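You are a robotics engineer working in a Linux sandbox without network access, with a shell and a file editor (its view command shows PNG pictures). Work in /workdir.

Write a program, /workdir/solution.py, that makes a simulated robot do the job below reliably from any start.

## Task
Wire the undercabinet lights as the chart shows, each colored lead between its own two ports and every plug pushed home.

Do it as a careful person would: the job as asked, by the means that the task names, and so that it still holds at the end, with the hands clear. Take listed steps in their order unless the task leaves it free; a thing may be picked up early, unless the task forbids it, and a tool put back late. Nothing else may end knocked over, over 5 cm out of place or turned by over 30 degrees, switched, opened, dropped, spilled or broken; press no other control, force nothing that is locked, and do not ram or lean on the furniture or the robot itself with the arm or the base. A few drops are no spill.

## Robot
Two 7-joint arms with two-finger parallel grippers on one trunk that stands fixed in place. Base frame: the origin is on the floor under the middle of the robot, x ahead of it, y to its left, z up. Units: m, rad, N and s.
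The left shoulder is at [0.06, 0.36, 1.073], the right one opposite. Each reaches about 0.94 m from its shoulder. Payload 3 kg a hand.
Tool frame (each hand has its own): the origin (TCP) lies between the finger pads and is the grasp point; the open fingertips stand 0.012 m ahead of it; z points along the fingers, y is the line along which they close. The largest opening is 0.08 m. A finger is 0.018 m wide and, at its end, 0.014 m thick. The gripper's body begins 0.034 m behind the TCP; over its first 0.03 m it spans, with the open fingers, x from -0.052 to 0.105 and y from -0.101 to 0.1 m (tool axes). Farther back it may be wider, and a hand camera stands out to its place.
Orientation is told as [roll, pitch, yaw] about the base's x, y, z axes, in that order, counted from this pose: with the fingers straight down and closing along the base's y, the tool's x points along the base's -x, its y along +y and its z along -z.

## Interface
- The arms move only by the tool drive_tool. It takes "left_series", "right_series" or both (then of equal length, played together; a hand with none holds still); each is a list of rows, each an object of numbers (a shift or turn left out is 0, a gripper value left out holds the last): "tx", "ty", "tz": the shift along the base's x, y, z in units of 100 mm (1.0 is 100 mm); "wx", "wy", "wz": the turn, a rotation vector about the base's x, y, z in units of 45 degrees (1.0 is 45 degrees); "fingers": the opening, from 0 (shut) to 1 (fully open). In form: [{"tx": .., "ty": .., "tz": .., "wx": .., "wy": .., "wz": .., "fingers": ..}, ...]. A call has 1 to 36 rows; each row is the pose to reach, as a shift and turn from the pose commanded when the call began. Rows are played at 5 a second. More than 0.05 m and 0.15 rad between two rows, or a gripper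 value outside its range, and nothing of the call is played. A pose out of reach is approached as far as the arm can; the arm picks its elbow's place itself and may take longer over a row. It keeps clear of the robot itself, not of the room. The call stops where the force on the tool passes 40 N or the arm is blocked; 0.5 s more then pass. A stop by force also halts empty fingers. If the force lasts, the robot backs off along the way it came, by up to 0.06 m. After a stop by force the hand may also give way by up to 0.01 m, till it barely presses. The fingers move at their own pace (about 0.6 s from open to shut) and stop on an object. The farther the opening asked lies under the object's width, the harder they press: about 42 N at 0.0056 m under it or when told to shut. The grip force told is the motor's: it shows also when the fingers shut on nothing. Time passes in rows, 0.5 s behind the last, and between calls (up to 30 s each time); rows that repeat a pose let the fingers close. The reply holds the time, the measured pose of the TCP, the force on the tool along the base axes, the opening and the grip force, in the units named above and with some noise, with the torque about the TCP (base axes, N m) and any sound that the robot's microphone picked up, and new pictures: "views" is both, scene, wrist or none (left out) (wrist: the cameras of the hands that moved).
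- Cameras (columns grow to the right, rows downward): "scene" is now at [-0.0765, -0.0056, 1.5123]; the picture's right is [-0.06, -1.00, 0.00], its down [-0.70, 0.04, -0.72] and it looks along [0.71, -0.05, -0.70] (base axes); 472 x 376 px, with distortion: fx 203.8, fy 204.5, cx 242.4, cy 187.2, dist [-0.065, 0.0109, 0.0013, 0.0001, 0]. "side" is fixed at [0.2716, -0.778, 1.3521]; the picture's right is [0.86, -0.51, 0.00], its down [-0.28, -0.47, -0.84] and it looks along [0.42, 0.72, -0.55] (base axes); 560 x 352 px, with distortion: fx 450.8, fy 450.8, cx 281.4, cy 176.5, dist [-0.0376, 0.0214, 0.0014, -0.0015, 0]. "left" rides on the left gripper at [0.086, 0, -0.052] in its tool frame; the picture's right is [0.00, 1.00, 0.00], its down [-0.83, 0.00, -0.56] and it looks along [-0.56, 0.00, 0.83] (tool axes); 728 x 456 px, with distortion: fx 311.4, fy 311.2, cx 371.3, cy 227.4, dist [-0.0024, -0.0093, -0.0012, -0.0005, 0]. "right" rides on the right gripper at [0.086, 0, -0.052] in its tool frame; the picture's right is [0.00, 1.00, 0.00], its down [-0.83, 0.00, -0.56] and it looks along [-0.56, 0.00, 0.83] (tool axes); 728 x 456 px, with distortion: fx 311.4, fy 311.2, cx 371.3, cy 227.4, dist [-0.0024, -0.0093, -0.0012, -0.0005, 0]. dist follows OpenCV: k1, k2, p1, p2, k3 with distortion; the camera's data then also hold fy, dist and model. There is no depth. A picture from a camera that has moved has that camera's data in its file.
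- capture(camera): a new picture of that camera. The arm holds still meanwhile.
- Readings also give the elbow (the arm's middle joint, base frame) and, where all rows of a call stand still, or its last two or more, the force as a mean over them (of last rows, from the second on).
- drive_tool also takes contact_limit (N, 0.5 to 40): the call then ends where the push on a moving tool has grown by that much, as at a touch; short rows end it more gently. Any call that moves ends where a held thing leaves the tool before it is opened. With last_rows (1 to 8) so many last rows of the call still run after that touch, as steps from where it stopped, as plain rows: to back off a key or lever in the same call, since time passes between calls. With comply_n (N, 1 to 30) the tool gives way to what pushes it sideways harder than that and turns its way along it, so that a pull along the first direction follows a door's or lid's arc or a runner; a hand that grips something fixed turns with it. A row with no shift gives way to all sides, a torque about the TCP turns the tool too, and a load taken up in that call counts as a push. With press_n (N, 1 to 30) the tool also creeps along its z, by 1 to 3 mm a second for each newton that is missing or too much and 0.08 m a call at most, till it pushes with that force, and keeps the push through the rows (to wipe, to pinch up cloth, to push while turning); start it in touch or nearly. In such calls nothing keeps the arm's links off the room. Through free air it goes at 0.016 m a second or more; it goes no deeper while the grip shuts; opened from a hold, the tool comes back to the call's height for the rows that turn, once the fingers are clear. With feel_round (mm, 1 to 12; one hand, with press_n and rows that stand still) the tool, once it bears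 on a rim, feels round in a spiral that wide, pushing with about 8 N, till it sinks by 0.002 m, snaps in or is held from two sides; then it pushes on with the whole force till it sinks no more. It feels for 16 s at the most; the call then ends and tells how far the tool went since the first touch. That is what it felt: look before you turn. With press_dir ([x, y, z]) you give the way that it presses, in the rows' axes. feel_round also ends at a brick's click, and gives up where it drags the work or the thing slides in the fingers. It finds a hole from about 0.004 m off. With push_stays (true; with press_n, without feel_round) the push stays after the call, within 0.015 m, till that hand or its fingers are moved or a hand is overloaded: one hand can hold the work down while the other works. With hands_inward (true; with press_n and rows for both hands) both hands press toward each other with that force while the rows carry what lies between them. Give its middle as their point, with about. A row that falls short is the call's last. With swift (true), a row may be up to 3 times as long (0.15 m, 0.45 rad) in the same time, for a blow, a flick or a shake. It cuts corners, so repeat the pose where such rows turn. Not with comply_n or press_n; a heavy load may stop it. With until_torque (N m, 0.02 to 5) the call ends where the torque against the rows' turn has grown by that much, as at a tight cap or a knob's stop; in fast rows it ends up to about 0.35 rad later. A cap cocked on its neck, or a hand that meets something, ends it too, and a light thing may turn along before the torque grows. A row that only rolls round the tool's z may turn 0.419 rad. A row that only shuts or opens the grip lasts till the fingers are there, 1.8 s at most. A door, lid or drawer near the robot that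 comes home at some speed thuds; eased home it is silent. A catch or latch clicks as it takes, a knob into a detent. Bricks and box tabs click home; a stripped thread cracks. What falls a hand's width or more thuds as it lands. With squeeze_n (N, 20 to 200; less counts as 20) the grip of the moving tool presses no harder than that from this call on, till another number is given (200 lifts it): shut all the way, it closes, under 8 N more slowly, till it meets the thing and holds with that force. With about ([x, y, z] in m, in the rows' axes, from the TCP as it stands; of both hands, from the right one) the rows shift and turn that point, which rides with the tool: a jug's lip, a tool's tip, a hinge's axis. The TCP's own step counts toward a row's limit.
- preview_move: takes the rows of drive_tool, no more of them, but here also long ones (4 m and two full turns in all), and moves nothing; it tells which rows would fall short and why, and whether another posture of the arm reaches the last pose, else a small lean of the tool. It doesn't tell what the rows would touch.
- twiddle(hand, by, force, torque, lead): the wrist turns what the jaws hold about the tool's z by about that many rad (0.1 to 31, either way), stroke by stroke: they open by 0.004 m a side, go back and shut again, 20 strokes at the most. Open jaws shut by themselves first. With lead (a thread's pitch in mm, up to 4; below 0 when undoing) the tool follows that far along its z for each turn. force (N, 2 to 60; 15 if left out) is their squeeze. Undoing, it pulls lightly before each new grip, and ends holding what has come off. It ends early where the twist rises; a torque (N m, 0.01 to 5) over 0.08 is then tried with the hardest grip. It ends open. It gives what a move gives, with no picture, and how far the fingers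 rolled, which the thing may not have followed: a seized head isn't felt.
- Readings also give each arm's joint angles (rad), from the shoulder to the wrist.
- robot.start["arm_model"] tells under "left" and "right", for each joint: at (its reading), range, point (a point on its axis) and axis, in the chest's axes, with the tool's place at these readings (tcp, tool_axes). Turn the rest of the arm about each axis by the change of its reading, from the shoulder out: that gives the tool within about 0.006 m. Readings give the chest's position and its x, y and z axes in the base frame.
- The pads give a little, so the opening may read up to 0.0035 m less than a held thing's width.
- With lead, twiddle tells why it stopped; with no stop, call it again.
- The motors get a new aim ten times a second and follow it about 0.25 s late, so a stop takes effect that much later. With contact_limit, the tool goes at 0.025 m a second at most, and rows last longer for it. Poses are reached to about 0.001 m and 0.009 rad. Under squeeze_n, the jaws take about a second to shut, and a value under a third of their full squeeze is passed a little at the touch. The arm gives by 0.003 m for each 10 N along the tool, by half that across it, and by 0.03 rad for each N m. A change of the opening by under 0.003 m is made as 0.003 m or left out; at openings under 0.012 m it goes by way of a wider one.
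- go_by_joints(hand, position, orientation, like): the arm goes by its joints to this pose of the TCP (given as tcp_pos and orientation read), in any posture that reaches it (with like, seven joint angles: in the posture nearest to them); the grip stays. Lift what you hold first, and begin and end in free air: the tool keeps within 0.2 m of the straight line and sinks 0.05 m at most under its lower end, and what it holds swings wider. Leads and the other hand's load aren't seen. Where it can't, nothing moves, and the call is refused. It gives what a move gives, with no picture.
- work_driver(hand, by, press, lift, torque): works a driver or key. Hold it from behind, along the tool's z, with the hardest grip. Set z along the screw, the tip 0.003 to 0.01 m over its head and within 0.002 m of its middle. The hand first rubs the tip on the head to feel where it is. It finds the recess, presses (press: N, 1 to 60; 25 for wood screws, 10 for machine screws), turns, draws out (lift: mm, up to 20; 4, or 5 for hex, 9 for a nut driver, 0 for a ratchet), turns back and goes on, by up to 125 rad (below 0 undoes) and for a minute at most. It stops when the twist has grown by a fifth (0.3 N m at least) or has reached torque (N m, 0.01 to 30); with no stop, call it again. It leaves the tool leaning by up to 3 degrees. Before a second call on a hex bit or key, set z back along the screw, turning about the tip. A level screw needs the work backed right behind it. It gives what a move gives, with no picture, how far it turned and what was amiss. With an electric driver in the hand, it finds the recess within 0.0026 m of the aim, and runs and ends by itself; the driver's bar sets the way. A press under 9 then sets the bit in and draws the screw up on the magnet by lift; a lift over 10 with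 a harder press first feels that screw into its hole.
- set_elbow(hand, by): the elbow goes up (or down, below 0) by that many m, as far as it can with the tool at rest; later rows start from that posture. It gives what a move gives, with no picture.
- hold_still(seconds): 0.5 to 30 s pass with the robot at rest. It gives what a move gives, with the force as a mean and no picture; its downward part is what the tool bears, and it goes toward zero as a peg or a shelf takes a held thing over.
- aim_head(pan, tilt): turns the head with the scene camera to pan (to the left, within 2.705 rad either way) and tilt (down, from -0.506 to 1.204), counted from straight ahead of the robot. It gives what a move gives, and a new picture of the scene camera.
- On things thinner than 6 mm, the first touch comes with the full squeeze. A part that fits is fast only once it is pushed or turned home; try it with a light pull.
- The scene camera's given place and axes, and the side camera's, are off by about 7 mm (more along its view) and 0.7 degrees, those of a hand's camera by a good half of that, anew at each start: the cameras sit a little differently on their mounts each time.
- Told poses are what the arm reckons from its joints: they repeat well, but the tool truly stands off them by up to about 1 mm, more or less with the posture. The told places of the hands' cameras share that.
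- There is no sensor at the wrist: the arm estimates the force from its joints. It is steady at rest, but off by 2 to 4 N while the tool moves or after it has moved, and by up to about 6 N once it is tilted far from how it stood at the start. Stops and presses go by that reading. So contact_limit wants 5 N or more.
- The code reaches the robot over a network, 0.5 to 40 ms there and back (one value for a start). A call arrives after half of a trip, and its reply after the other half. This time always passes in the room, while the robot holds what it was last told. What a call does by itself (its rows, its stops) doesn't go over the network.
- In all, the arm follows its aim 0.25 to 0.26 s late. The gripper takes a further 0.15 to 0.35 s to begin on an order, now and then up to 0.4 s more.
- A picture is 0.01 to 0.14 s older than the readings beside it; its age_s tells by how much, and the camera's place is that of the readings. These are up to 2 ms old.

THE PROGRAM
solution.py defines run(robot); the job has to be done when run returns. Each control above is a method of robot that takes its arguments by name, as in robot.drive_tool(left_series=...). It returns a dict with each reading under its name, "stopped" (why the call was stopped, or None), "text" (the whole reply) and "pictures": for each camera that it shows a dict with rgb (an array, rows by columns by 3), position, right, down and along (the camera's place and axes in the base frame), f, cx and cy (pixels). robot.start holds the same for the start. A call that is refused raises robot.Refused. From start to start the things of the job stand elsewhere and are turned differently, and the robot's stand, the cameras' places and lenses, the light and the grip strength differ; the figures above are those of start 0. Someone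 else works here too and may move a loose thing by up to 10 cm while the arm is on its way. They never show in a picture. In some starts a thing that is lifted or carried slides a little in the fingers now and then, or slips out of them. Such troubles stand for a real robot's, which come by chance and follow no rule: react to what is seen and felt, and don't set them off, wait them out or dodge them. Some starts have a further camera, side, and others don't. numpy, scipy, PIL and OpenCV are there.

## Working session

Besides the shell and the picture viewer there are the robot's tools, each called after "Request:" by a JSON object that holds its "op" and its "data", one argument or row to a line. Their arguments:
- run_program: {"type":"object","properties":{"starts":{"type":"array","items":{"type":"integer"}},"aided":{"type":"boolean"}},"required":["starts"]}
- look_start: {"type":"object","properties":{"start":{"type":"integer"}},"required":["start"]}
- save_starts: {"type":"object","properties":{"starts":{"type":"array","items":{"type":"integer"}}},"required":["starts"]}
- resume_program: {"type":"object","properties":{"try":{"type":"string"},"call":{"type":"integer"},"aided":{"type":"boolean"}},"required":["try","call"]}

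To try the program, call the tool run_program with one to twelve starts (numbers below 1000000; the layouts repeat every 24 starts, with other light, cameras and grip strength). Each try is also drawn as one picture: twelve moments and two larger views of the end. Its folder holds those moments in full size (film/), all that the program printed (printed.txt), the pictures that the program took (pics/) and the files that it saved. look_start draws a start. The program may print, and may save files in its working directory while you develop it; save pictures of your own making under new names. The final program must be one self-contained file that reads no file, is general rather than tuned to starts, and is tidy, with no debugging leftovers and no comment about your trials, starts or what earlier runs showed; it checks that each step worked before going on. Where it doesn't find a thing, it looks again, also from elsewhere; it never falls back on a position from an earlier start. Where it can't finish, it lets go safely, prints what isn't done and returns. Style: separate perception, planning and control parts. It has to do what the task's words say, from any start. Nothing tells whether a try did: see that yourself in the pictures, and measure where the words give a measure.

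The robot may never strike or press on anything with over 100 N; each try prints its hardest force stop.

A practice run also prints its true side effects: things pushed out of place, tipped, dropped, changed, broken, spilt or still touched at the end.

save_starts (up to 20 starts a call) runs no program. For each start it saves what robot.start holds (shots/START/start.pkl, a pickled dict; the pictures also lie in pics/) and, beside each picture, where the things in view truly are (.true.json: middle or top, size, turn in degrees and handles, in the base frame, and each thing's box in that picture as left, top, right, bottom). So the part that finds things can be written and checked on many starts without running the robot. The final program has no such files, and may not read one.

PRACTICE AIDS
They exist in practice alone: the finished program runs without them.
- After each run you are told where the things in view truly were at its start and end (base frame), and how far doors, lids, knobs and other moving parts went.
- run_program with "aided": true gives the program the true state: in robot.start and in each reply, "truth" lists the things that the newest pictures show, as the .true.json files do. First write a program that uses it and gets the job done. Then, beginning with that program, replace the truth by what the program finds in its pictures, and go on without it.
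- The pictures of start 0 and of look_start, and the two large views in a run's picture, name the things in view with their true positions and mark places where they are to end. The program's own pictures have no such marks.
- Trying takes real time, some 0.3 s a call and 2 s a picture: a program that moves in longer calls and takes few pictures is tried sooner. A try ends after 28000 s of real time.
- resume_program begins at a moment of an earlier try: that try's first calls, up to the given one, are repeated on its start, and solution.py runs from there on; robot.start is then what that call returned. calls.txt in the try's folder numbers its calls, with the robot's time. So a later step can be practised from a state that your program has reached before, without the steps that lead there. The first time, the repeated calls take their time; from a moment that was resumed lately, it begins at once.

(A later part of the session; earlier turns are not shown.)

View /workdir/runs/030_start8026/film.png

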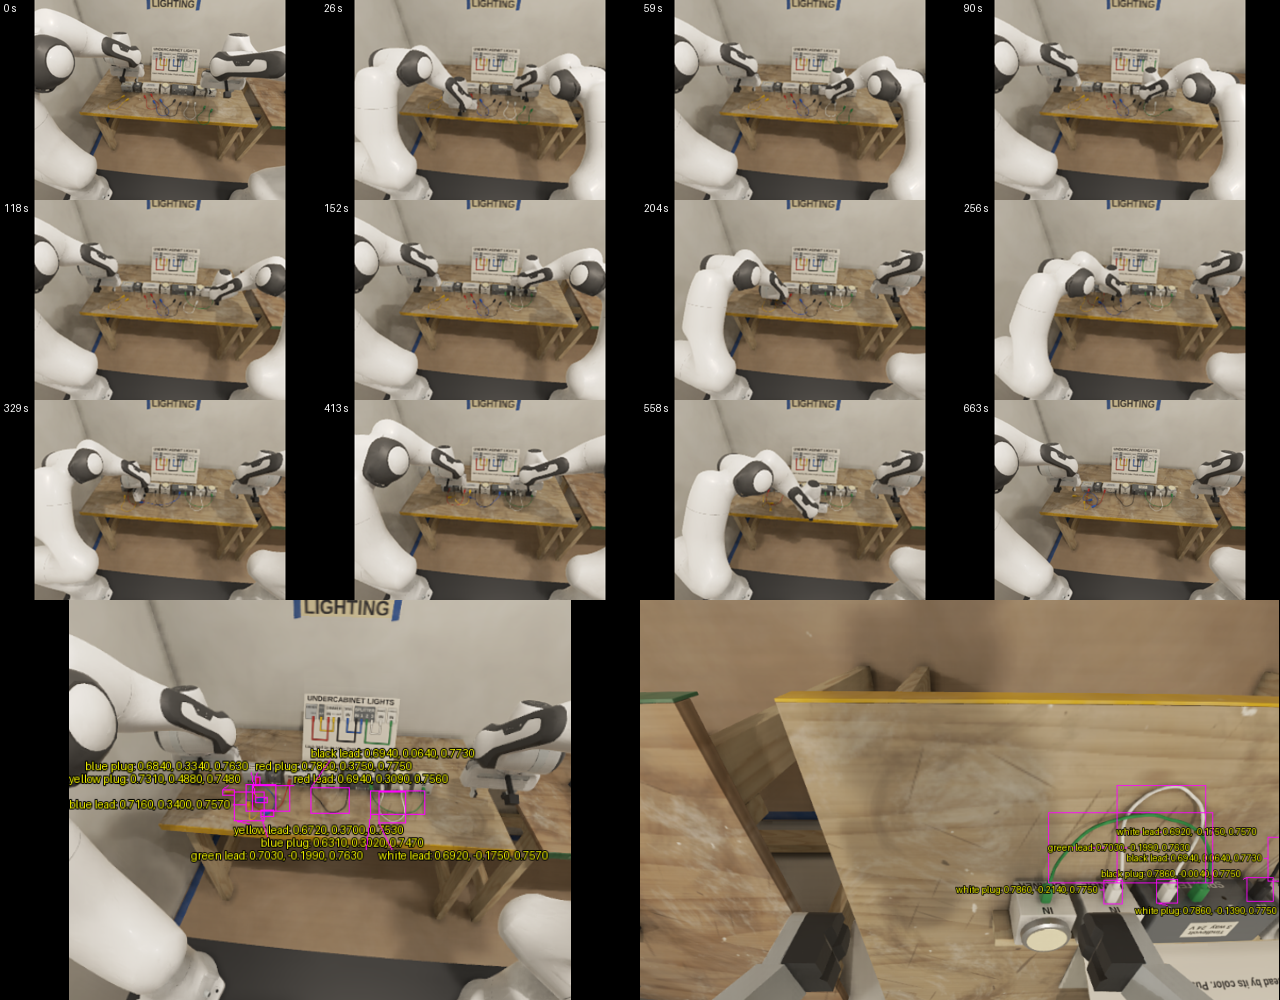

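```bash
cd /workdir/dev; cat src/00_head.py src/90_job.py
```

```text
"""Wire the undercabinet lights as the chart shows.

The two hand cameras calibrate themselves, find the bench, the row of ports and the
chart, and then survey the leads before every move.  A planner picks the next plug so
that wired leads cover loose plugs as little as possible; a plug that cannot be taken
where it lies is first moved to a free place.

Unless a name says otherwise, places are given in the bench frame: x into the ports
(zero at the devices' fronts), y to the left along the row, z up from the bench top.
"""
import itertools
from collections import Counter
from dataclasses import dataclass, replace
from functools import cache, cached_property

import cv2
import numpy as np
from scipy import ndimage
from scipy.optimize import least_squares
from scipy.spatial.transform import Rotation

# --------------------------------------------------------------------------------------
# Sizes of the parts (m) and plain geometry
# --------------------------------------------------------------------------------------

COLOURS = ("red", "yellow", "green", "blue", "black", "white")
SIDES = ("left", "right")

PLUG_HALF = 0.007  # half the width of a plug's square body
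PLUG_DIAGONAL = 2 * np.sqrt(2) * PLUG_HALF
PLUG_FRONT = 0.014  # this and the next three: along the plug's axis, from its middle
PLUG_REAR = -0.012
PIN_TIP = 0.024
SLEEVE_END = -0.024
CORD_RADIUS = 0.0023
CORD_LENGTH = 0.315
HOLE_RADIUS = 0.0032
DEVICE_TOP = 0.074
BENCH_DEPTH = 0.245  # from the devices to the front edge
BENCH_HALF_WIDTH = 0.55
PORT_BAND = np.array([0.02, 0.05])  # heights between which ports are looked for

UP = np.array([0.0, 0.0, 1.0])
FINGERS_DOWN = np.diag([-1.0, 1.0, -1.0])


class Trouble(Exception):
    """Something that the job needs could not be found or done."""


def unit(v):
    v = np.asarray(v, float)
    return v / np.maximum(np.linalg.norm(v, axis=-1, keepdims=True), 1e-12)


def wrap(angle):
    return (angle + np.pi) % (2 * np.pi) - np.pi


def frame(heading=0.0, rise=0.0, roll=0.0):
    """Axes whose x has this heading, rises by this angle and is rolled about itself."""
    angles = np.stack(np.broadcast_arrays(heading, np.negative(rise), roll), -1)
    return Rotation.from_euler("ZYX", angles).as_matrix()


def tool_axes(heading=0.0, tilt=0.0, roll=0.0):
    """Tool axes with the fingers down, leaning by tilt toward the heading."""
    return frame(heading, 0.0, roll) @ frame(0.0, tilt) @ FINGERS_DOWN


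def turn_between(start, end):
    return Rotation.from_matrix(end @ start.T).as_rotvec()


def path_length(points):
    return np.linalg.norm(np.diff(points, axis=-2), axis=-1).sum(-1)


def ramp(value, zero_at, one_at):
    return np.clip((value - zero_at) / (one_at - zero_at), 0.0, 1.0)


@dataclass(frozen=True, eq=False)
class Pose:
    """A place and a set of axes (columns)."""

    p: np.ndarray
    axes: np.ndarray

    def __matmul__(self, other):
        return Pose(self.apply(other.p), self.axes @ other.axes)

    def apply(self, points):
        return np.asarray(points) @ self.axes.T + self.p

    def inverse(self):
        return Pose(-self.p @ self.axes, self.axes.T)

    def shifted(self, shift):
        return Pose(self.p + shift, self.axes)

    @property
    def heading(self):
        return np.arctan2(self.axes[1, 0], self.axes[0, 0])

    @property
    def rise(self):
        return np.arcsin(self.axes[2, 0])


SAME_PLACE = Pose(np.zeros(3), np.eye(3))


# --------------------------------------------------------------------------------------
# The job
# --------------------------------------------------------------------------------------

MOST_ERRANDS = 60

# Places to look from, for both hands at once: x, the distance to the hand's own side,
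# a shift to the left, z, and the tilt and heading in degrees.
OVERVIEW = ((0.60, 0.19, 0.0, 0.0, 0, 0), (0.66, 0.19, -0.06, -0.03, 12, 30),
            (0.70, 0.19, 0.0, -0.05, 22, 0), (0.66, 0.19, 0.06, -0.03, 12, -30))
PORT_VIEWS = (((-0.12, 0.19, 0.07, 0.2, 15, -35), (-0.10, 0.19, 0.0, 0.14, 25, 0), (-0.12, 0.19, -0.07, 0.2, 15, 35)),
              ((-0.12, 0.28, 0.0, 0.14, 25, 0),), ((-0.12, 0.14, 0.0, 0.14, 30, 0),))
SURVEYS = (((-0.08, 0.15, 0.0, 0.21, -15, 0), (-0.17, 0.24, 0.0, 0.19, 0, 0)),
           ((-0.12, 0.36, 0.0, 0.22, -8, 0), (-0.24, 0.15, 0.0, 0.22, -8, 0)),
           ((-0.09, 0.27, 0.0, 0.17, -15, 0), (-0.2, 0.15, 0.0, 0.17, 0, 0)))
INSPECTION = ((-0.055, 0.14, 0.0, 0.15, -5, 0), (-0.055, 0.26, 0.0, 0.15, -5, 0))
CHART_VIEWS = ((-0.08, 0.0, 0.0, 0.26, 40, 0), (-0.04, 0.06, 0.0, 0.28, 45, 0), (-0.14, -0.05, 0.0, 0.26, 45, 0))
ASIDE = (-0.18, 0.36, 0.0, 0.22, 5, 0)


def lookout(arm, place):
    x, outward, shift, z, tilt, heading = place
    pose = Pose(np.array([x, outward * arm.sign + shift, z]), tool_axes(np.radians(heading), np.radians(tilt)))
    return [Step(arm.within_reach(pose), TRAVEL, FULL_OPENING)]


def first_that_works(attempt, choices):
    """The result of the attempt for the first choice with which it raises no Trouble."""
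    for choice in choices[:-1]:
        try:
            return attempt(choice)
        except Trouble:
            continue
    return attempt(choices[-1])


class Setup:
    """Finds the bench, the chart and the ports, and calibrates the hand cameras on the way."""

    def __init__(self, arms):
        self.arms = arms
        self.album = {arm: [(arms.robot.start["pictures"][arm.side], arm.opening)] for arm in arms}
        self.middle = 0.6 * np.mean([arm.pose.p[1] for arm in arms]) - 0.03
        self.height = min(arm.pose.p[2] for arm in arms) - 0.05

    def photograph(self, places):
        for arm, picture in self.arms.photograph({arm: lookout(arm, place) for arm, place in places.items()}).items():
            self.album[arm].append((picture, arm.opening))

    def views(self, arm):
        return [arm.view(*entry) for entry in self.album[arm]]

    def find_bench(self, shift):
        """Look around from high above for the bench and the row of devices, then feel for the top."""
        for place in np.array(OVERVIEW) + (shift, 0.0, self.middle + shift, self.height, 0.0, 0.0):
            self.photograph(dict.fromkeys(self.arms, place))
        mounts, points = {}, {}
        for arm in self.arms:
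            views = self.views(arm)
            mounts[arm], points[arm] = calibrate_mount(views, matched_features(views), (24.0, 9.0, 3.0, 1.8))
        cloud = np.vstack(list(points.values()))
        bench = find_bench(cloud, rough_top(cloud), 0.5)
        for arm in self.arms:
            arm.mount, arm.bench = mounts[arm], bench
        views = [view for arm in self.arms for view in self.views(arm)[-len(OVERVIEW):]]
        touches = [bare_places(views, arm.shoulder) for arm in self.arms]
        tops = [touch_bench(self.arms, dict(zip(self.arms, places))) for places in zip(*touches)]
        for arm in self.arms:
            arm.bench = arm.bench.shifted(min(top[arm] for top in tops) * UP)

    def read_chart(self, choice):
        place, arm = choice
        self.photograph({arm: place, self.arms.other(arm): ASIDE})
        return read_chart(arm.view(*self.album[arm][-1]))

    def find_ports(self, places):
        """Look at the devices from close by, settle where each arm reckons them, and find the ports."""
        for place in places:
            self.photograph(dict.fromkeys(self.arms, place))
        for arm in [*self.arms] * 2:
            mount, bench = refine_calibration(self.views(arm))
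            arm.mount, arm.bench = arm.mount @ mount, arm.bench @ bench
        for arm in self.arms:
            arm.mount = arm.mount.shifted((-finger_offset(self.views(arm)), 0.0, 0.0))
        gap = sideways_gap(*map(self.views, self.arms))
        for arm in self.arms:
            arm.bench = arm.bench.shifted(arm.bench.axes[:, 1] * arm.sign * gap / 2)
        return find_ports([view for arm in self.arms for view in self.views(arm)], 2 * len(COLOURS))

    def ports_and_chart(self):
        first_that_works(self.find_bench, (0.0, -0.04, 0.04))
        ports = first_that_works(self.find_ports, PORT_VIEWS)
        nearer_first = sorted(self.arms, key=lambda arm: abs(arm.shoulder[1]))
        return ports, first_that_works(self.read_chart, list(itertools.product(CHART_VIEWS, nearer_first)))


class Wiring:
    """Surveys the leads and runs errands until every plug is home."""

    def __init__(self, arms, ports, chart):
        self.arms, self.ports, self.chart = arms, ports, chart
        self.filled = set()
        self.seats = {}
        self.doubted = set()
        self.tries = Counter()
        self.misses = []
        self.setbacks = Counter()

    def look_from(self, places):
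        return [arm.view(picture) for place in places
                for arm, picture in self.arms.photograph({arm: lookout(arm, place) for arm in self.arms}).items()]

    @property
    def all_filled(self):
        return len(self.filled) == len(self.ports)

    def forget_emptied_ports(self, views):
        self.filled = {port for port in self.filled if port_evidence(views, self.chart[port], self.ports[port]) > -0.4}

    def faults(self, views):
        """The kind of errand for each port whose plug has crept out or pinches a cord."""
        crept = {port: PRESS for port, seat in self.seats.items() if seat.has_shifted(views)}
        return crept | {port: UNPLUG for port in self.filled if pinches_cord(views, self.chart[port], self.ports[port])}

    def survey(self):
        """Find the plugs and choose an errand, looking from further places while no sure one turns up."""
        views = []
        for places in SURVEYS:
            views += self.look_from(places)
            self.forget_emptied_ports(views)
            self.seats = {port: self.seats.get(port) or Seat(views, self.ports[port]) for port in self.filled}
            scene = Scene(find_plugs(views, self.ports, self.chart, self.filled), self.ports, self.chart,
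                          {arm.side: arm.shoulder for arm in self.arms}, self.misses)
            if self.all_filled:
                return mending_errand(self.faults(views), scene, self.tries), scene, views
            errand = next_errand(scene, self.tries)
            if errand and not errand.plug.hidden:
                break
        return errand, scene, views

    def passes_inspection(self):
        """Look closely at the filled ports; a plug that seems to stand out is to be seated anew."""
        views = self.look_from(INSPECTION)
        self.forget_emptied_ports(views)
        doubts = set(np.flatnonzero(standing_out(views, self.ports) > 0.0035).tolist()) - self.doubted
        self.filled -= doubts
        self.doubted |= doubts
        return self.all_filled

    @staticmethod
    def confirm(errand, scene, views, close_view):
        """The errand and the scene, corrected by a close view."""
        if any(has_moved(close_view, plug) for plug in scene.plugs if plug.port is None):
            raise Setback("a lead has moved")
        side, views = errand.grasp.side, views + [close_view]
        plugs = {plug: seen_again(plug, views) if plug.colour == errand.plug.colour else plug for plug in scene.plugs}
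        scene = replace(scene, plugs=list(plugs.values()))
        better = plan_errand(errand.kind, plugs[errand.plug], errand.port,
                             replace(scene, shoulders={side: scene.shoulders[side]}))
        if better.cost > errand.cost + 2.0:
            raise Setback("the plug is harder to take than it seemed")
        return better, scene

    def carry_out(self, errand, scene, views):
        hand = Handling(self.arms, errand.grasp)
        mouth = self.ports[errand.port]
        self.tries[errand.port, errand.kind] += 1
        try:
            errand, scene = self.confirm(errand, scene, views, hand.hover())
            hand.take(errand.grasp)
            if errand.plug.port is None:
                hand.slip_out(depth_under_cords(errand.plug, scene))
            if errand.kind in MOVES:
                self.filled.discard(errand.port)
                hand.set_down(errand.rest)
            elif errand.kind == PRESS:
                hand.press_home(mouth)
                del self.seats[errand.port]
            elif hand.plug_in(mouth):
                self.filled.add(errand.port)
            else:
                self.setbacks["the plug did not go into its port"] += 1
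                hand.set_down(resting_place(errand.grasp, errand.plug, mouth, scene)[0])
        except (Setback, self.arms.robot.Refused) as setback:
            self.setbacks[str(setback)] += 1
            self.misses.append(errand.grasp.tool)
        hand.let_go()
        if hand.tugged_out:
            self.filled -= {other.port for other in scene.partners(errand.plug)}

    def wire(self):
        for _ in range(MOST_ERRANDS):
            errand, scene, views = self.survey()
            if errand:
                self.carry_out(errand, scene, views)
            elif not self.all_filled or self.passes_inspection():
                break
        self.arms.move({arm: [rest_step(arm)] for arm in self.arms})

    def report(self):
        missing = [f"{colour} in port {port + 1} from the left"
                   for port, colour in enumerate(self.chart) if port not in self.filled]
        outcome = "Not done: " + ", ".join(missing) + "." if missing else "All plugs are home."
        mishaps = self.setbacks + Counter({"something was heard to fall": self.arms.falls})
        listed = ", ".join(f"{mishap} ({count})" for mishap, count in mishaps.items())
        return f"{outcome} On the way: {listed}." if mishaps else outcome


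def run(robot):
    arms = Arms(robot)
    try:
        wiring = Wiring(arms, *Setup(arms).ports_and_chart())
    except (Trouble, robot.Refused) as trouble:
        print(f"Nothing is wired: {trouble}.")
        return
    try:
        wiring.wire()
    except robot.Refused as refusal:
        print(f"A move was refused: {refusal}")
    print(wiring.report())
```

```bash
cd /workdir/dev; cat src/75_hand.py
```

```text
# --------------------------------------------------------------------------------------
# Control: handling a plug
# --------------------------------------------------------------------------------------

CARRY_HEIGHT = 0.064
STAND_OFF = 0.038  # how far short of home the plug is lined up with its port
OVERTRAVEL = 0.009  # how far beyond home a firm push aims, since the arm gives
PIN_LENGTH = PIN_TIP - PLUG_FRONT
TAUT = 14.0  # the pull in N at which a carried lead counts as caught
FIRM = 33.0  # the force in N that seats or unseats most plugs
SEATING, UNSEATING = "snap", "pop"  # how a plug sounds as it goes home and as it comes out


class Setback(Exception):
    """A step did not work; the hand lets go and the scene is looked at afresh."""


def backed_off(pose, distance):
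    return pose.shifted(-distance * pose.axes[:, 2])


def rest_step(arm):
    """Out of the other arm's way and well above the bench."""
    return Step(Pose(np.array([-0.24, arm.shoulder[1] + 0.06 * arm.sign, 0.23]), FINGERS_DOWN))


class Handling:
    """One hand's dealings with one plug; tugged_out tells that they pulled another from its port."""

    def __init__(self, arms, grasp):
        self.arms = arms
        self.arm = arms.by_side[grasp.side]
        self.grasp = grasp
        self.grip = grasp.grip
        self.tugged_out = False

    def move(self, *steps, **options):
        reply = self.arms.move({self.arm: list(steps)}, **options)
        self.tugged_out |= UNSEATING in reply["text"]
        return reply

    @property
    def plug_pose(self):
        return self.arm.pose @ self.grip

    def tool_for(self, plug_pose):
        return plug_pose @ self.grip.inverse()

    def hover(self):
        """Bring the hand over the plug, the other out of its way, and return a close view."""
        other = self.arms.other(self.arm)
        above = backed_off(self.grasp.tool, 0.06)
        steps = [Step(backed_off(above, 0.05), TRAVEL, self.grasp.opening), Step(above), Step()]
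        self.arms.move({other: [rest_step(other)], self.arm: steps})
        if not self.arm.is_at(above, 0.005, 0.05):
            raise Setback("the hand did not get over the plug")
        return self.arm.view(self.arms.capture(self.arm))

    def take(self, grasp):
        """Come down on the plug and shut the fingers."""
        self.grasp, self.grip = grasp, grasp.grip
        above = backed_off(grasp.tool, 0.06)
        steps = [Step(backed_off(grasp.tool, 0.035), CARRY, grasp.opening)]
        if not self.arm.is_at(above, 0.003, 0.03) or abs(self.arm.opening - grasp.opening) > 0.003:
            steps[:0] = [Step(above, CARRY, grasp.opening)] * 2
        self.move(*steps)
        self.move(Step(grasp.tool, CREEP), pressing=True, contact_limit=10.0)
        if not self.arm.is_at(grasp.tool, 0.005, 0.04):
            raise Setback("something kept the fingers from coming down")
        self.move(Step(opening=0.0), pressing=True)
        if not grasp.on_cord:
            centre = (grasp.tool @ grasp.grip).p
            x, _, z = self.arm.pose.inverse().apply(np.r_[centre[:2], max(centre[2], self.arm.opening / 2)])
            self.grip = Pose(np.array([x, 0.0, z]), grasp.grip.axes)
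        self.check_hold()

    def check_hold(self):
        low, high = self.grasp.widths
        if not low < self.arm.opening < high:
            raise Setback("the fingers do not hold the plug")

    def slip_out(self, distance):
        """Draw the plug back this far along the bench, but not toward the devices."""
        shift = 0.001 * UP - distance * frame(self.plug_pose.heading)[:, 0]
        if distance > 0.0 and shift[0] < 0.002 and not self.grasp.on_cord:
            self.move(Step(self.arm.pose.shifted(shift), CREEP), contact_limit=TAUT)

    def withdraw(self):
        """If the pin is at the devices, draw the plug straight back; return whether it is free."""
        if self.grasp.on_cord or self.plug_pose.apply((PIN_TIP, 0.0, 0.0))[0] < -0.002:
            return True
        back = self.arm.pose.shifted((-0.005 - PIN_LENGTH, 0.0, 0.0))
        reply = self.arms.move({self.arm: [Step(back, CREEP)]}, contact_limit=FIRM)
        self.check_hold()
        return not reply["stopped"]

    def carry_to(self, tool):
        """Take the plug up, over and down; return whether the lead allowed it."""
        steps = [Step(way.shifted(max(CARRY_HEIGHT - (way @ self.grip).p[2], 0.0) * UP), CARRY)
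                 for way in (self.arm.pose, tool)]
        return not self.move(*steps, Step(tool, CARRY), contact_limit=TAUT)["stopped"]

    def line_up(self, mouth):
        """Carry the plug in front of its port and see how it now sits in the fingers."""
        ahead = self.tool_for(home_pose(mouth).shifted((-STAND_OFF, 0.0, 0.0)))
        arrived = self.carry_to(ahead) and self.arm.is_at(ahead, 0.006, 0.06)
        self.check_hold()
        if not arrived:
            self.set_down(self.grasp.tool)
            raise Setback("the plug could not be carried to its port")
        view = self.arm.view(self.arms.capture(self.arm))
        held_square = self.arm.opening < 2 * PLUG_HALF + 0.002
        error = pin_height_error(view, self.plug_pose) if held_square else 0.0
        self.grip = self.grip.shifted(self.grip.axes[:, 2] * error * ramp(abs(error), 0.0008, 0.002))
        return view

    def press_home(self, mouth):
        """Press a plug firmly into the port that it is in."""
        beyond = self.tool_for(home_pose(mouth).shifted((OVERTRAVEL, 0.0, 0.0)))
        return self.move(Step(beyond, 0.7 * CREEP), pressing=True, contact_limit=FIRM)

    def push_home(self, mouth):
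        """Push the plug into the port, feeling for the hole if need be; return whether it snapped home."""
        home = home_pose(mouth)

        def snaps(steps, **options):
            return SEATING in self.move(*steps, pressing=True, **options)["text"]

        def to_depths(*depths):
            return [Step(self.tool_for(home.shifted((depth, 0.0, 0.0))), CREEP) for depth in depths]

        snapped = snaps(to_depths(-0.018, -0.003), contact_limit=12.0)
        if snapped or home.p[0] - self.plug_pose.p[0] < PIN_LENGTH + 0.001:
            snapped |= SEATING in self.press_home(mouth)["text"]
        if not snapped:
            inward = self.arm.bench.axes[:, 0].tolist()
            snapped = snaps([Step(), Step()], press_n=20.0, feel_round=7.0, press_dir=inward)
            home = Pose(np.r_[home.p[0], self.plug_pose.p[1:]], home.axes)
            snapped |= snaps(to_depths(0.012), contact_limit=FIRM if snapped else 40.0)
        return snapped

    def press_afresh(self, mouth):
        """If the plug went in sitting askew in the fingers, take a new hold of it and press it once more."""
        self.grip = self.grasp.grip
        if np.linalg.norm(self.plug_pose.p - home_pose(mouth).p) > 0.003:
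            mouth = np.r_[mouth[0], self.plug_pose.p[1], mouth[2]]
            self.release()
            self.move(Step(self.tool_for(home_pose(mouth)), CREEP), pressing=True, contact_limit=8.0)
            self.move(Step(opening=0.0), pressing=True)
            self.press_home(mouth)

    def plug_in(self, mouth):
        """Return whether the plug is now home; one that a firm pull leaves in its port was so already."""
        if self.withdraw():
            self.line_up(mouth)
            if not self.push_home(mouth):
                return False
            self.press_afresh(mouth)
            return True
        if np.linalg.norm(self.plug_pose.p - home_pose(mouth).p) > 0.008:
            return False
        self.press_home(mouth)
        return True

    def set_down(self, tool):
        """Set the plug down at this tool pose or, if its lead is caught, short of it."""
        if not self.withdraw():
            raise Setback("the plug is stuck in a port")
        arrived = self.carry_to(tool.shifted(0.012 * UP))
        if not arrived:
            self.check_hold()
            self.give_way()
            tool = self.arm.pose.shifted((tool.p[2] - self.arm.pose.p[2]) * UP)
        self.move(Step(tool, CREEP), pressing=True, contact_limit=8.0)
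        if not arrived:
            raise Setback("the lead is caught")

    def give_way(self):
        """Follow the pull of a taut cord a little way, but not toward the devices if they are near."""
        pose = self.arm.pose
        shift = 0.025 * unit(self.arm.force @ self.arm.bench.axes * (1.0, 1.0, 0.0))
        shift[0] = min(shift[0], max(-0.07 - pose.p[0], 0.0))
        self.move(Step(pose.shifted(shift), CARRY), contact_limit=TAUT)

    def release(self):
        """Ease off any push and open the fingers a little."""
        self.move(Step(self.arm.pose, CARRY), Step(opening=max(self.arm.opening, RELEASE_OPENING)), pressing=True)

    def let_go(self):
        """Release the plug and draw the hand up, freeing it from cords."""
        self.release()
        for opening in (None, 0.05, 0.0, 0.03):
            up = backed_off(self.arm.pose, max(0.12 - self.arm.pose.p[2], 0.0))
            if not self.move(Step(up, CARRY, opening), contact_limit=TAUT)["stopped"]:
                return
            self.give_way()
```

```bash
cd /workdir/dev; cat src/55_order.py; cut -c1-150 ../runs/030_start8026/calls.txt | sed -n '100,104p'
```

```text
# --------------------------------------------------------------------------------------
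# Planning: what to do next
# --------------------------------------------------------------------------------------

WIRE, PRESS, SHIFT, TOW, UNPLUG = "wire", "press", "shift", "tow", "unplug"
BASE_COSTS = {WIRE: 0.0, SHIFT: 2.0, TOW: 5.5, UNPLUG: 11.0}
REPEAT_COSTS = {WIRE: 0.5, SHIFT: 1.5, TOW: 1.0}
SNAGGING_COST = 3.0  # for a grasp that is likely to carry another cord along to the port
DRAGGING_COST = 4.0  # for a move that is likely to drag the loose plug of another lead along
HOPELESS = 100.0

# For the errands that lay a plug down: how to find grasps, how many of each hand's to weigh, and how to find a place.
MOVES = {SHIFT: (shifting_grasps, 1, resting_place), TOW: (towing_grasps, 10, towing_place),
         UNPLUG: (unplugging_grasps, 1, resting_place)}


def winding(plug):
    """How far the cord turns to the left on its way from the plug, counted from straight back."""
    steps = np.diff(np.vstack([plug.pose.p, plug.cord[:31]]), axis=0)
    return np.unwrap(np.r_[plug.pose.heading, np.arctan2(-steps[:, 1], -steps[:, 0])])[-1]


def assign_ports(plugs, ports, chart):
    """The port for each loose plug, chosen so that its lead ends up without a twist."""
    targets = {}
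    for colour in COLOURS:
        loose = [plug for plug in plugs if plug.colour == colour and plug.port is None]
        free = [port for port, wanted in enumerate(chart)
                if wanted == colour and all(plug.port != port for plug in plugs)]
        if len(loose) < len(free):
            free.sort(key=lambda port: min((abs(ports[port, 1] - plug.pose.p[1]) for plug in loose), default=0))
        targets.update(zip(sorted(loose, key=lambda plug: -winding(plug) - 8.0 * plug.pose.p[1]), free))
    return targets


def covering_by_lead(pair, wired, loose, targets, ports):
    """How much one lead covers each loose plug once these of its plugs are wired.

    A lead curls up: its own second plug ends under the cord unless it lies well inward of the first one's port.
    """
    pair = sorted(pair, key=lambda plug: targets.get(plug, plug.port))
    if not wired or len(pair) < 2:
        points = np.vstack([spheres_of(plug)[:, :2] for plug in pair])
        return np.array([0.0 if plug in pair else covering(points, plug.pose.p, plug.pose.heading, 0.004)
                         for plug in loose])
    loop = hanging_loop(*(home_pose(ports[targets[plug]]) if plug in wired else plug.pose for plug in pair))
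    doubt = 0.025 if any(plug in targets and plug not in wired for plug in pair) else 0.015
    left, right = (ports[targets.get(plug, plug.port), 1] for plug in pair)
    inward = {pair[0]: pair[0].pose.p[1] - right, pair[1]: left - pair[1].pose.p[1]}
    return np.array([ramp(inward[plug], 0.03, 0.01) if plug in pair
                     else covering(loop, plug.pose.p, plug.pose.heading, doubt) for plug in loose])


def trouble_ahead(targets, scene):
    """For each loose plug: how much covering is still to come, at best, if it is wired first."""
    loose = list(targets)
    pairs = [pair for colour in COLOURS if (pair := [plug for plug in scene.plugs if plug.colour == colour])]

    @cache
    def covered(lead, wired):
        return covering_by_lead(pairs[lead], wired, loose, targets, scene.ports)

    @cache
    def least(wired):
        now = sum(covered(lead, wired.intersection(pair)) for lead, pair in enumerate(pairs))
        return min((now[k] + least(wired | {plug}) for k, plug in enumerate(loose) if plug not in wired), default=0.0)

    return {plug: least(frozenset([plug])) for plug in loose}


@dataclass(frozen=True, eq=False)
class Errand:
    """Wire a plug or press it home again; or shift, tow or unplug it, to let go with the tool at rest."""

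    kind: str
    plug: Plug
    port: int
    grasp: Grasp | None = None
    cost: float = IMPOSSIBLE
    rest: Pose | None = None


def best_of_each_hand(grasps, count):
    usable = sorted((grasp for grasp in grasps if grasp.cost < IMPOSSIBLE), key=lambda grasp: grasp.cost)
    return [grasp for side in SIDES for grasp in [grasp for grasp in usable if grasp.side == side][:count]]


def plan_errand(kind, plug, port, scene):
    mouth, errands = scene.ports[port], [Errand(kind, plug, port)]
    if kind in MOVES:
        find_grasps, count, find_place = MOVES[kind]
        for grasp in best_of_each_hand(find_grasps(plug, scene), count):
            rest, cost = find_place(grasp, plug, mouth, scene)
            errands.append(Errand(kind, plug, port, grasp, BASE_COSTS[kind] + grasp.cost + 0.3 * cost, rest))
    elif not plug.hidden:
        grasp = wiring_grasp(plug, mouth, scene)
        errands.append(Errand(kind, plug, port, grasp, grasp.cost + SNAGGING_COST * ramp(grasp.cost, 4.5, 6.0)))
    return min(errands, key=lambda errand: errand.cost)


def urgency(plug, mouth, scene):
    """A half wired lead is best finished soon, the more so if wiring others will not free its plug."""
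    if not scene.is_tethered(plug):
        return 0.0
    wired = [other for other in scene.plugs if other.port is not None]
    return 5.0 if wiring_grasp(plug, mouth, replace(scene, plugs=wired + [plug])).cost > 3.0 else 1.0


def drags_another(plug, mouth, scene):
    """Whether the plug's way to its port leads over a loose plug whose cord lies on its own."""
    travel = mouth[1] - plug.pose.p[1]
    return any(0.0 < (other.pose.p[1] - plug.pose.p[1]) * np.sign(travel) < abs(travel) + 0.02
               and (np.linalg.norm(plug.gaps[:, None, :2] - other.cord[:, :2], axis=-1) < 0.007).any()
               for other in scene.plugs if other.port is None and other.colour != plug.colour)


def hindrances(plug, scene):
    """The wired plugs whose cords may hold a loose plug down or back, each with a cost for the doubt."""
    distances = {other: np.linalg.norm(other.cord[:, :2] - plug.pose.p[:2], axis=1).min()
                 for other in scene.plugs if other.port is not None}
    return {other: 1.5 if other.colour == plug.colour else 30.0 * distance
            for other, distance in distances.items() if distance < 0.03 or other.colour == plug.colour}


def making_way(errand, targets, scene, tries):
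    """A shift that takes a loose plug from where this errand's cord would come to lie on it, or None."""

    def covered(plug, pose):
        moved = replace(plug, pose=pose)
        pair = [errand.plug] + [moved if other is plug else other for other in scene.partners(errand.plug)]
        return covering_by_lead(pair, {errand.plug}, [moved], {**targets, moved: targets[plug]}, scene.ports)[0]

    for plug, port in targets.items():
        if plug is not errand.plug and not tries[port, SHIFT] and covered(plug, plug.pose) > 0.6:
            shift = plan_errand(SHIFT, plug, port, scene)
            if (shift.cost < 3.8 and not shift.grasp.on_cord and covered(plug, shift.rest @ shift.grasp.grip) < 0.3
                    and not drags_another(plug, scene.ports[port], scene)):
                return shift
    return None


def options(targets, scene, tries):
    """The errands to weigh: their kind, plug and port, and what speaks against doing each now.

    The more errands a plug has taken, the sooner a hindering lead is unplugged; that one then waits its turn.
    """
    ahead = trouble_ahead(targets, scene)
    unplugged = sum(count for (_, kind), count in tries.items() if kind == UNPLUG)
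    for plug, port in targets.items():
        mouth = scene.ports[port]
        wait = (2.5 * (ahead[plug] - min(ahead.values())) + (4.0 if plug.hidden else -urgency(plug, mouth, scene))
                + DRAGGING_COST * drags_another(plug, mouth, scene) + 20.0 * tries[port, UNPLUG])
        for kind, repeat_cost in REPEAT_COSTS.items():
            yield kind, plug, port, wait + repeat_cost * tries[port, kind]
        spent = sum(tries[port, kind] for kind in REPEAT_COSTS)
        for other, doubt in hindrances(plug, scene).items():
            yield UNPLUG, other, other.port, wait + doubt + 4.0 * unplugged - spent


def next_errand(scene, tries):
    """The most promising errand, or None; tries counts earlier errands by port and kind."""
    targets = assign_ports(scene.plugs, scene.ports, scene.chart)
    best, least = None, HOPELESS
    for kind, plug, port, burden in sorted(options(targets, scene, tries), key=lambda option: BASE_COSTS[option[0]]):
        if burden + BASE_COSTS[kind] < least:
            errand = plan_errand(kind, plug, port, scene)
            if errand.cost + burden < least:
                best, least = errand, errand.cost + burden
    if best and best.kind == WIRE:
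        return making_way(best, targets, scene, tries) or best
    return best


def mending_errand(needs, scene, tries):
    """The easiest errand for a wired plug, or None; needs tells the kind that each faulty port needs."""
    errands = [plan_errand(needs[plug.port], plug, plug.port, scene)
               for plug in scene.plugs if plug.port in needs and tries[plug.port, needs[plug.port]] < 2]
    return min((errand for errand in errands if errand.cost < HOPELESS), key=lambda errand: errand.cost, default=None)


100 216.1 s drive_tool
101 216.1 s capture
102 217.0 s drive_tool
103 218.9 s drive_tool
104 220.1 s drive_tool
```

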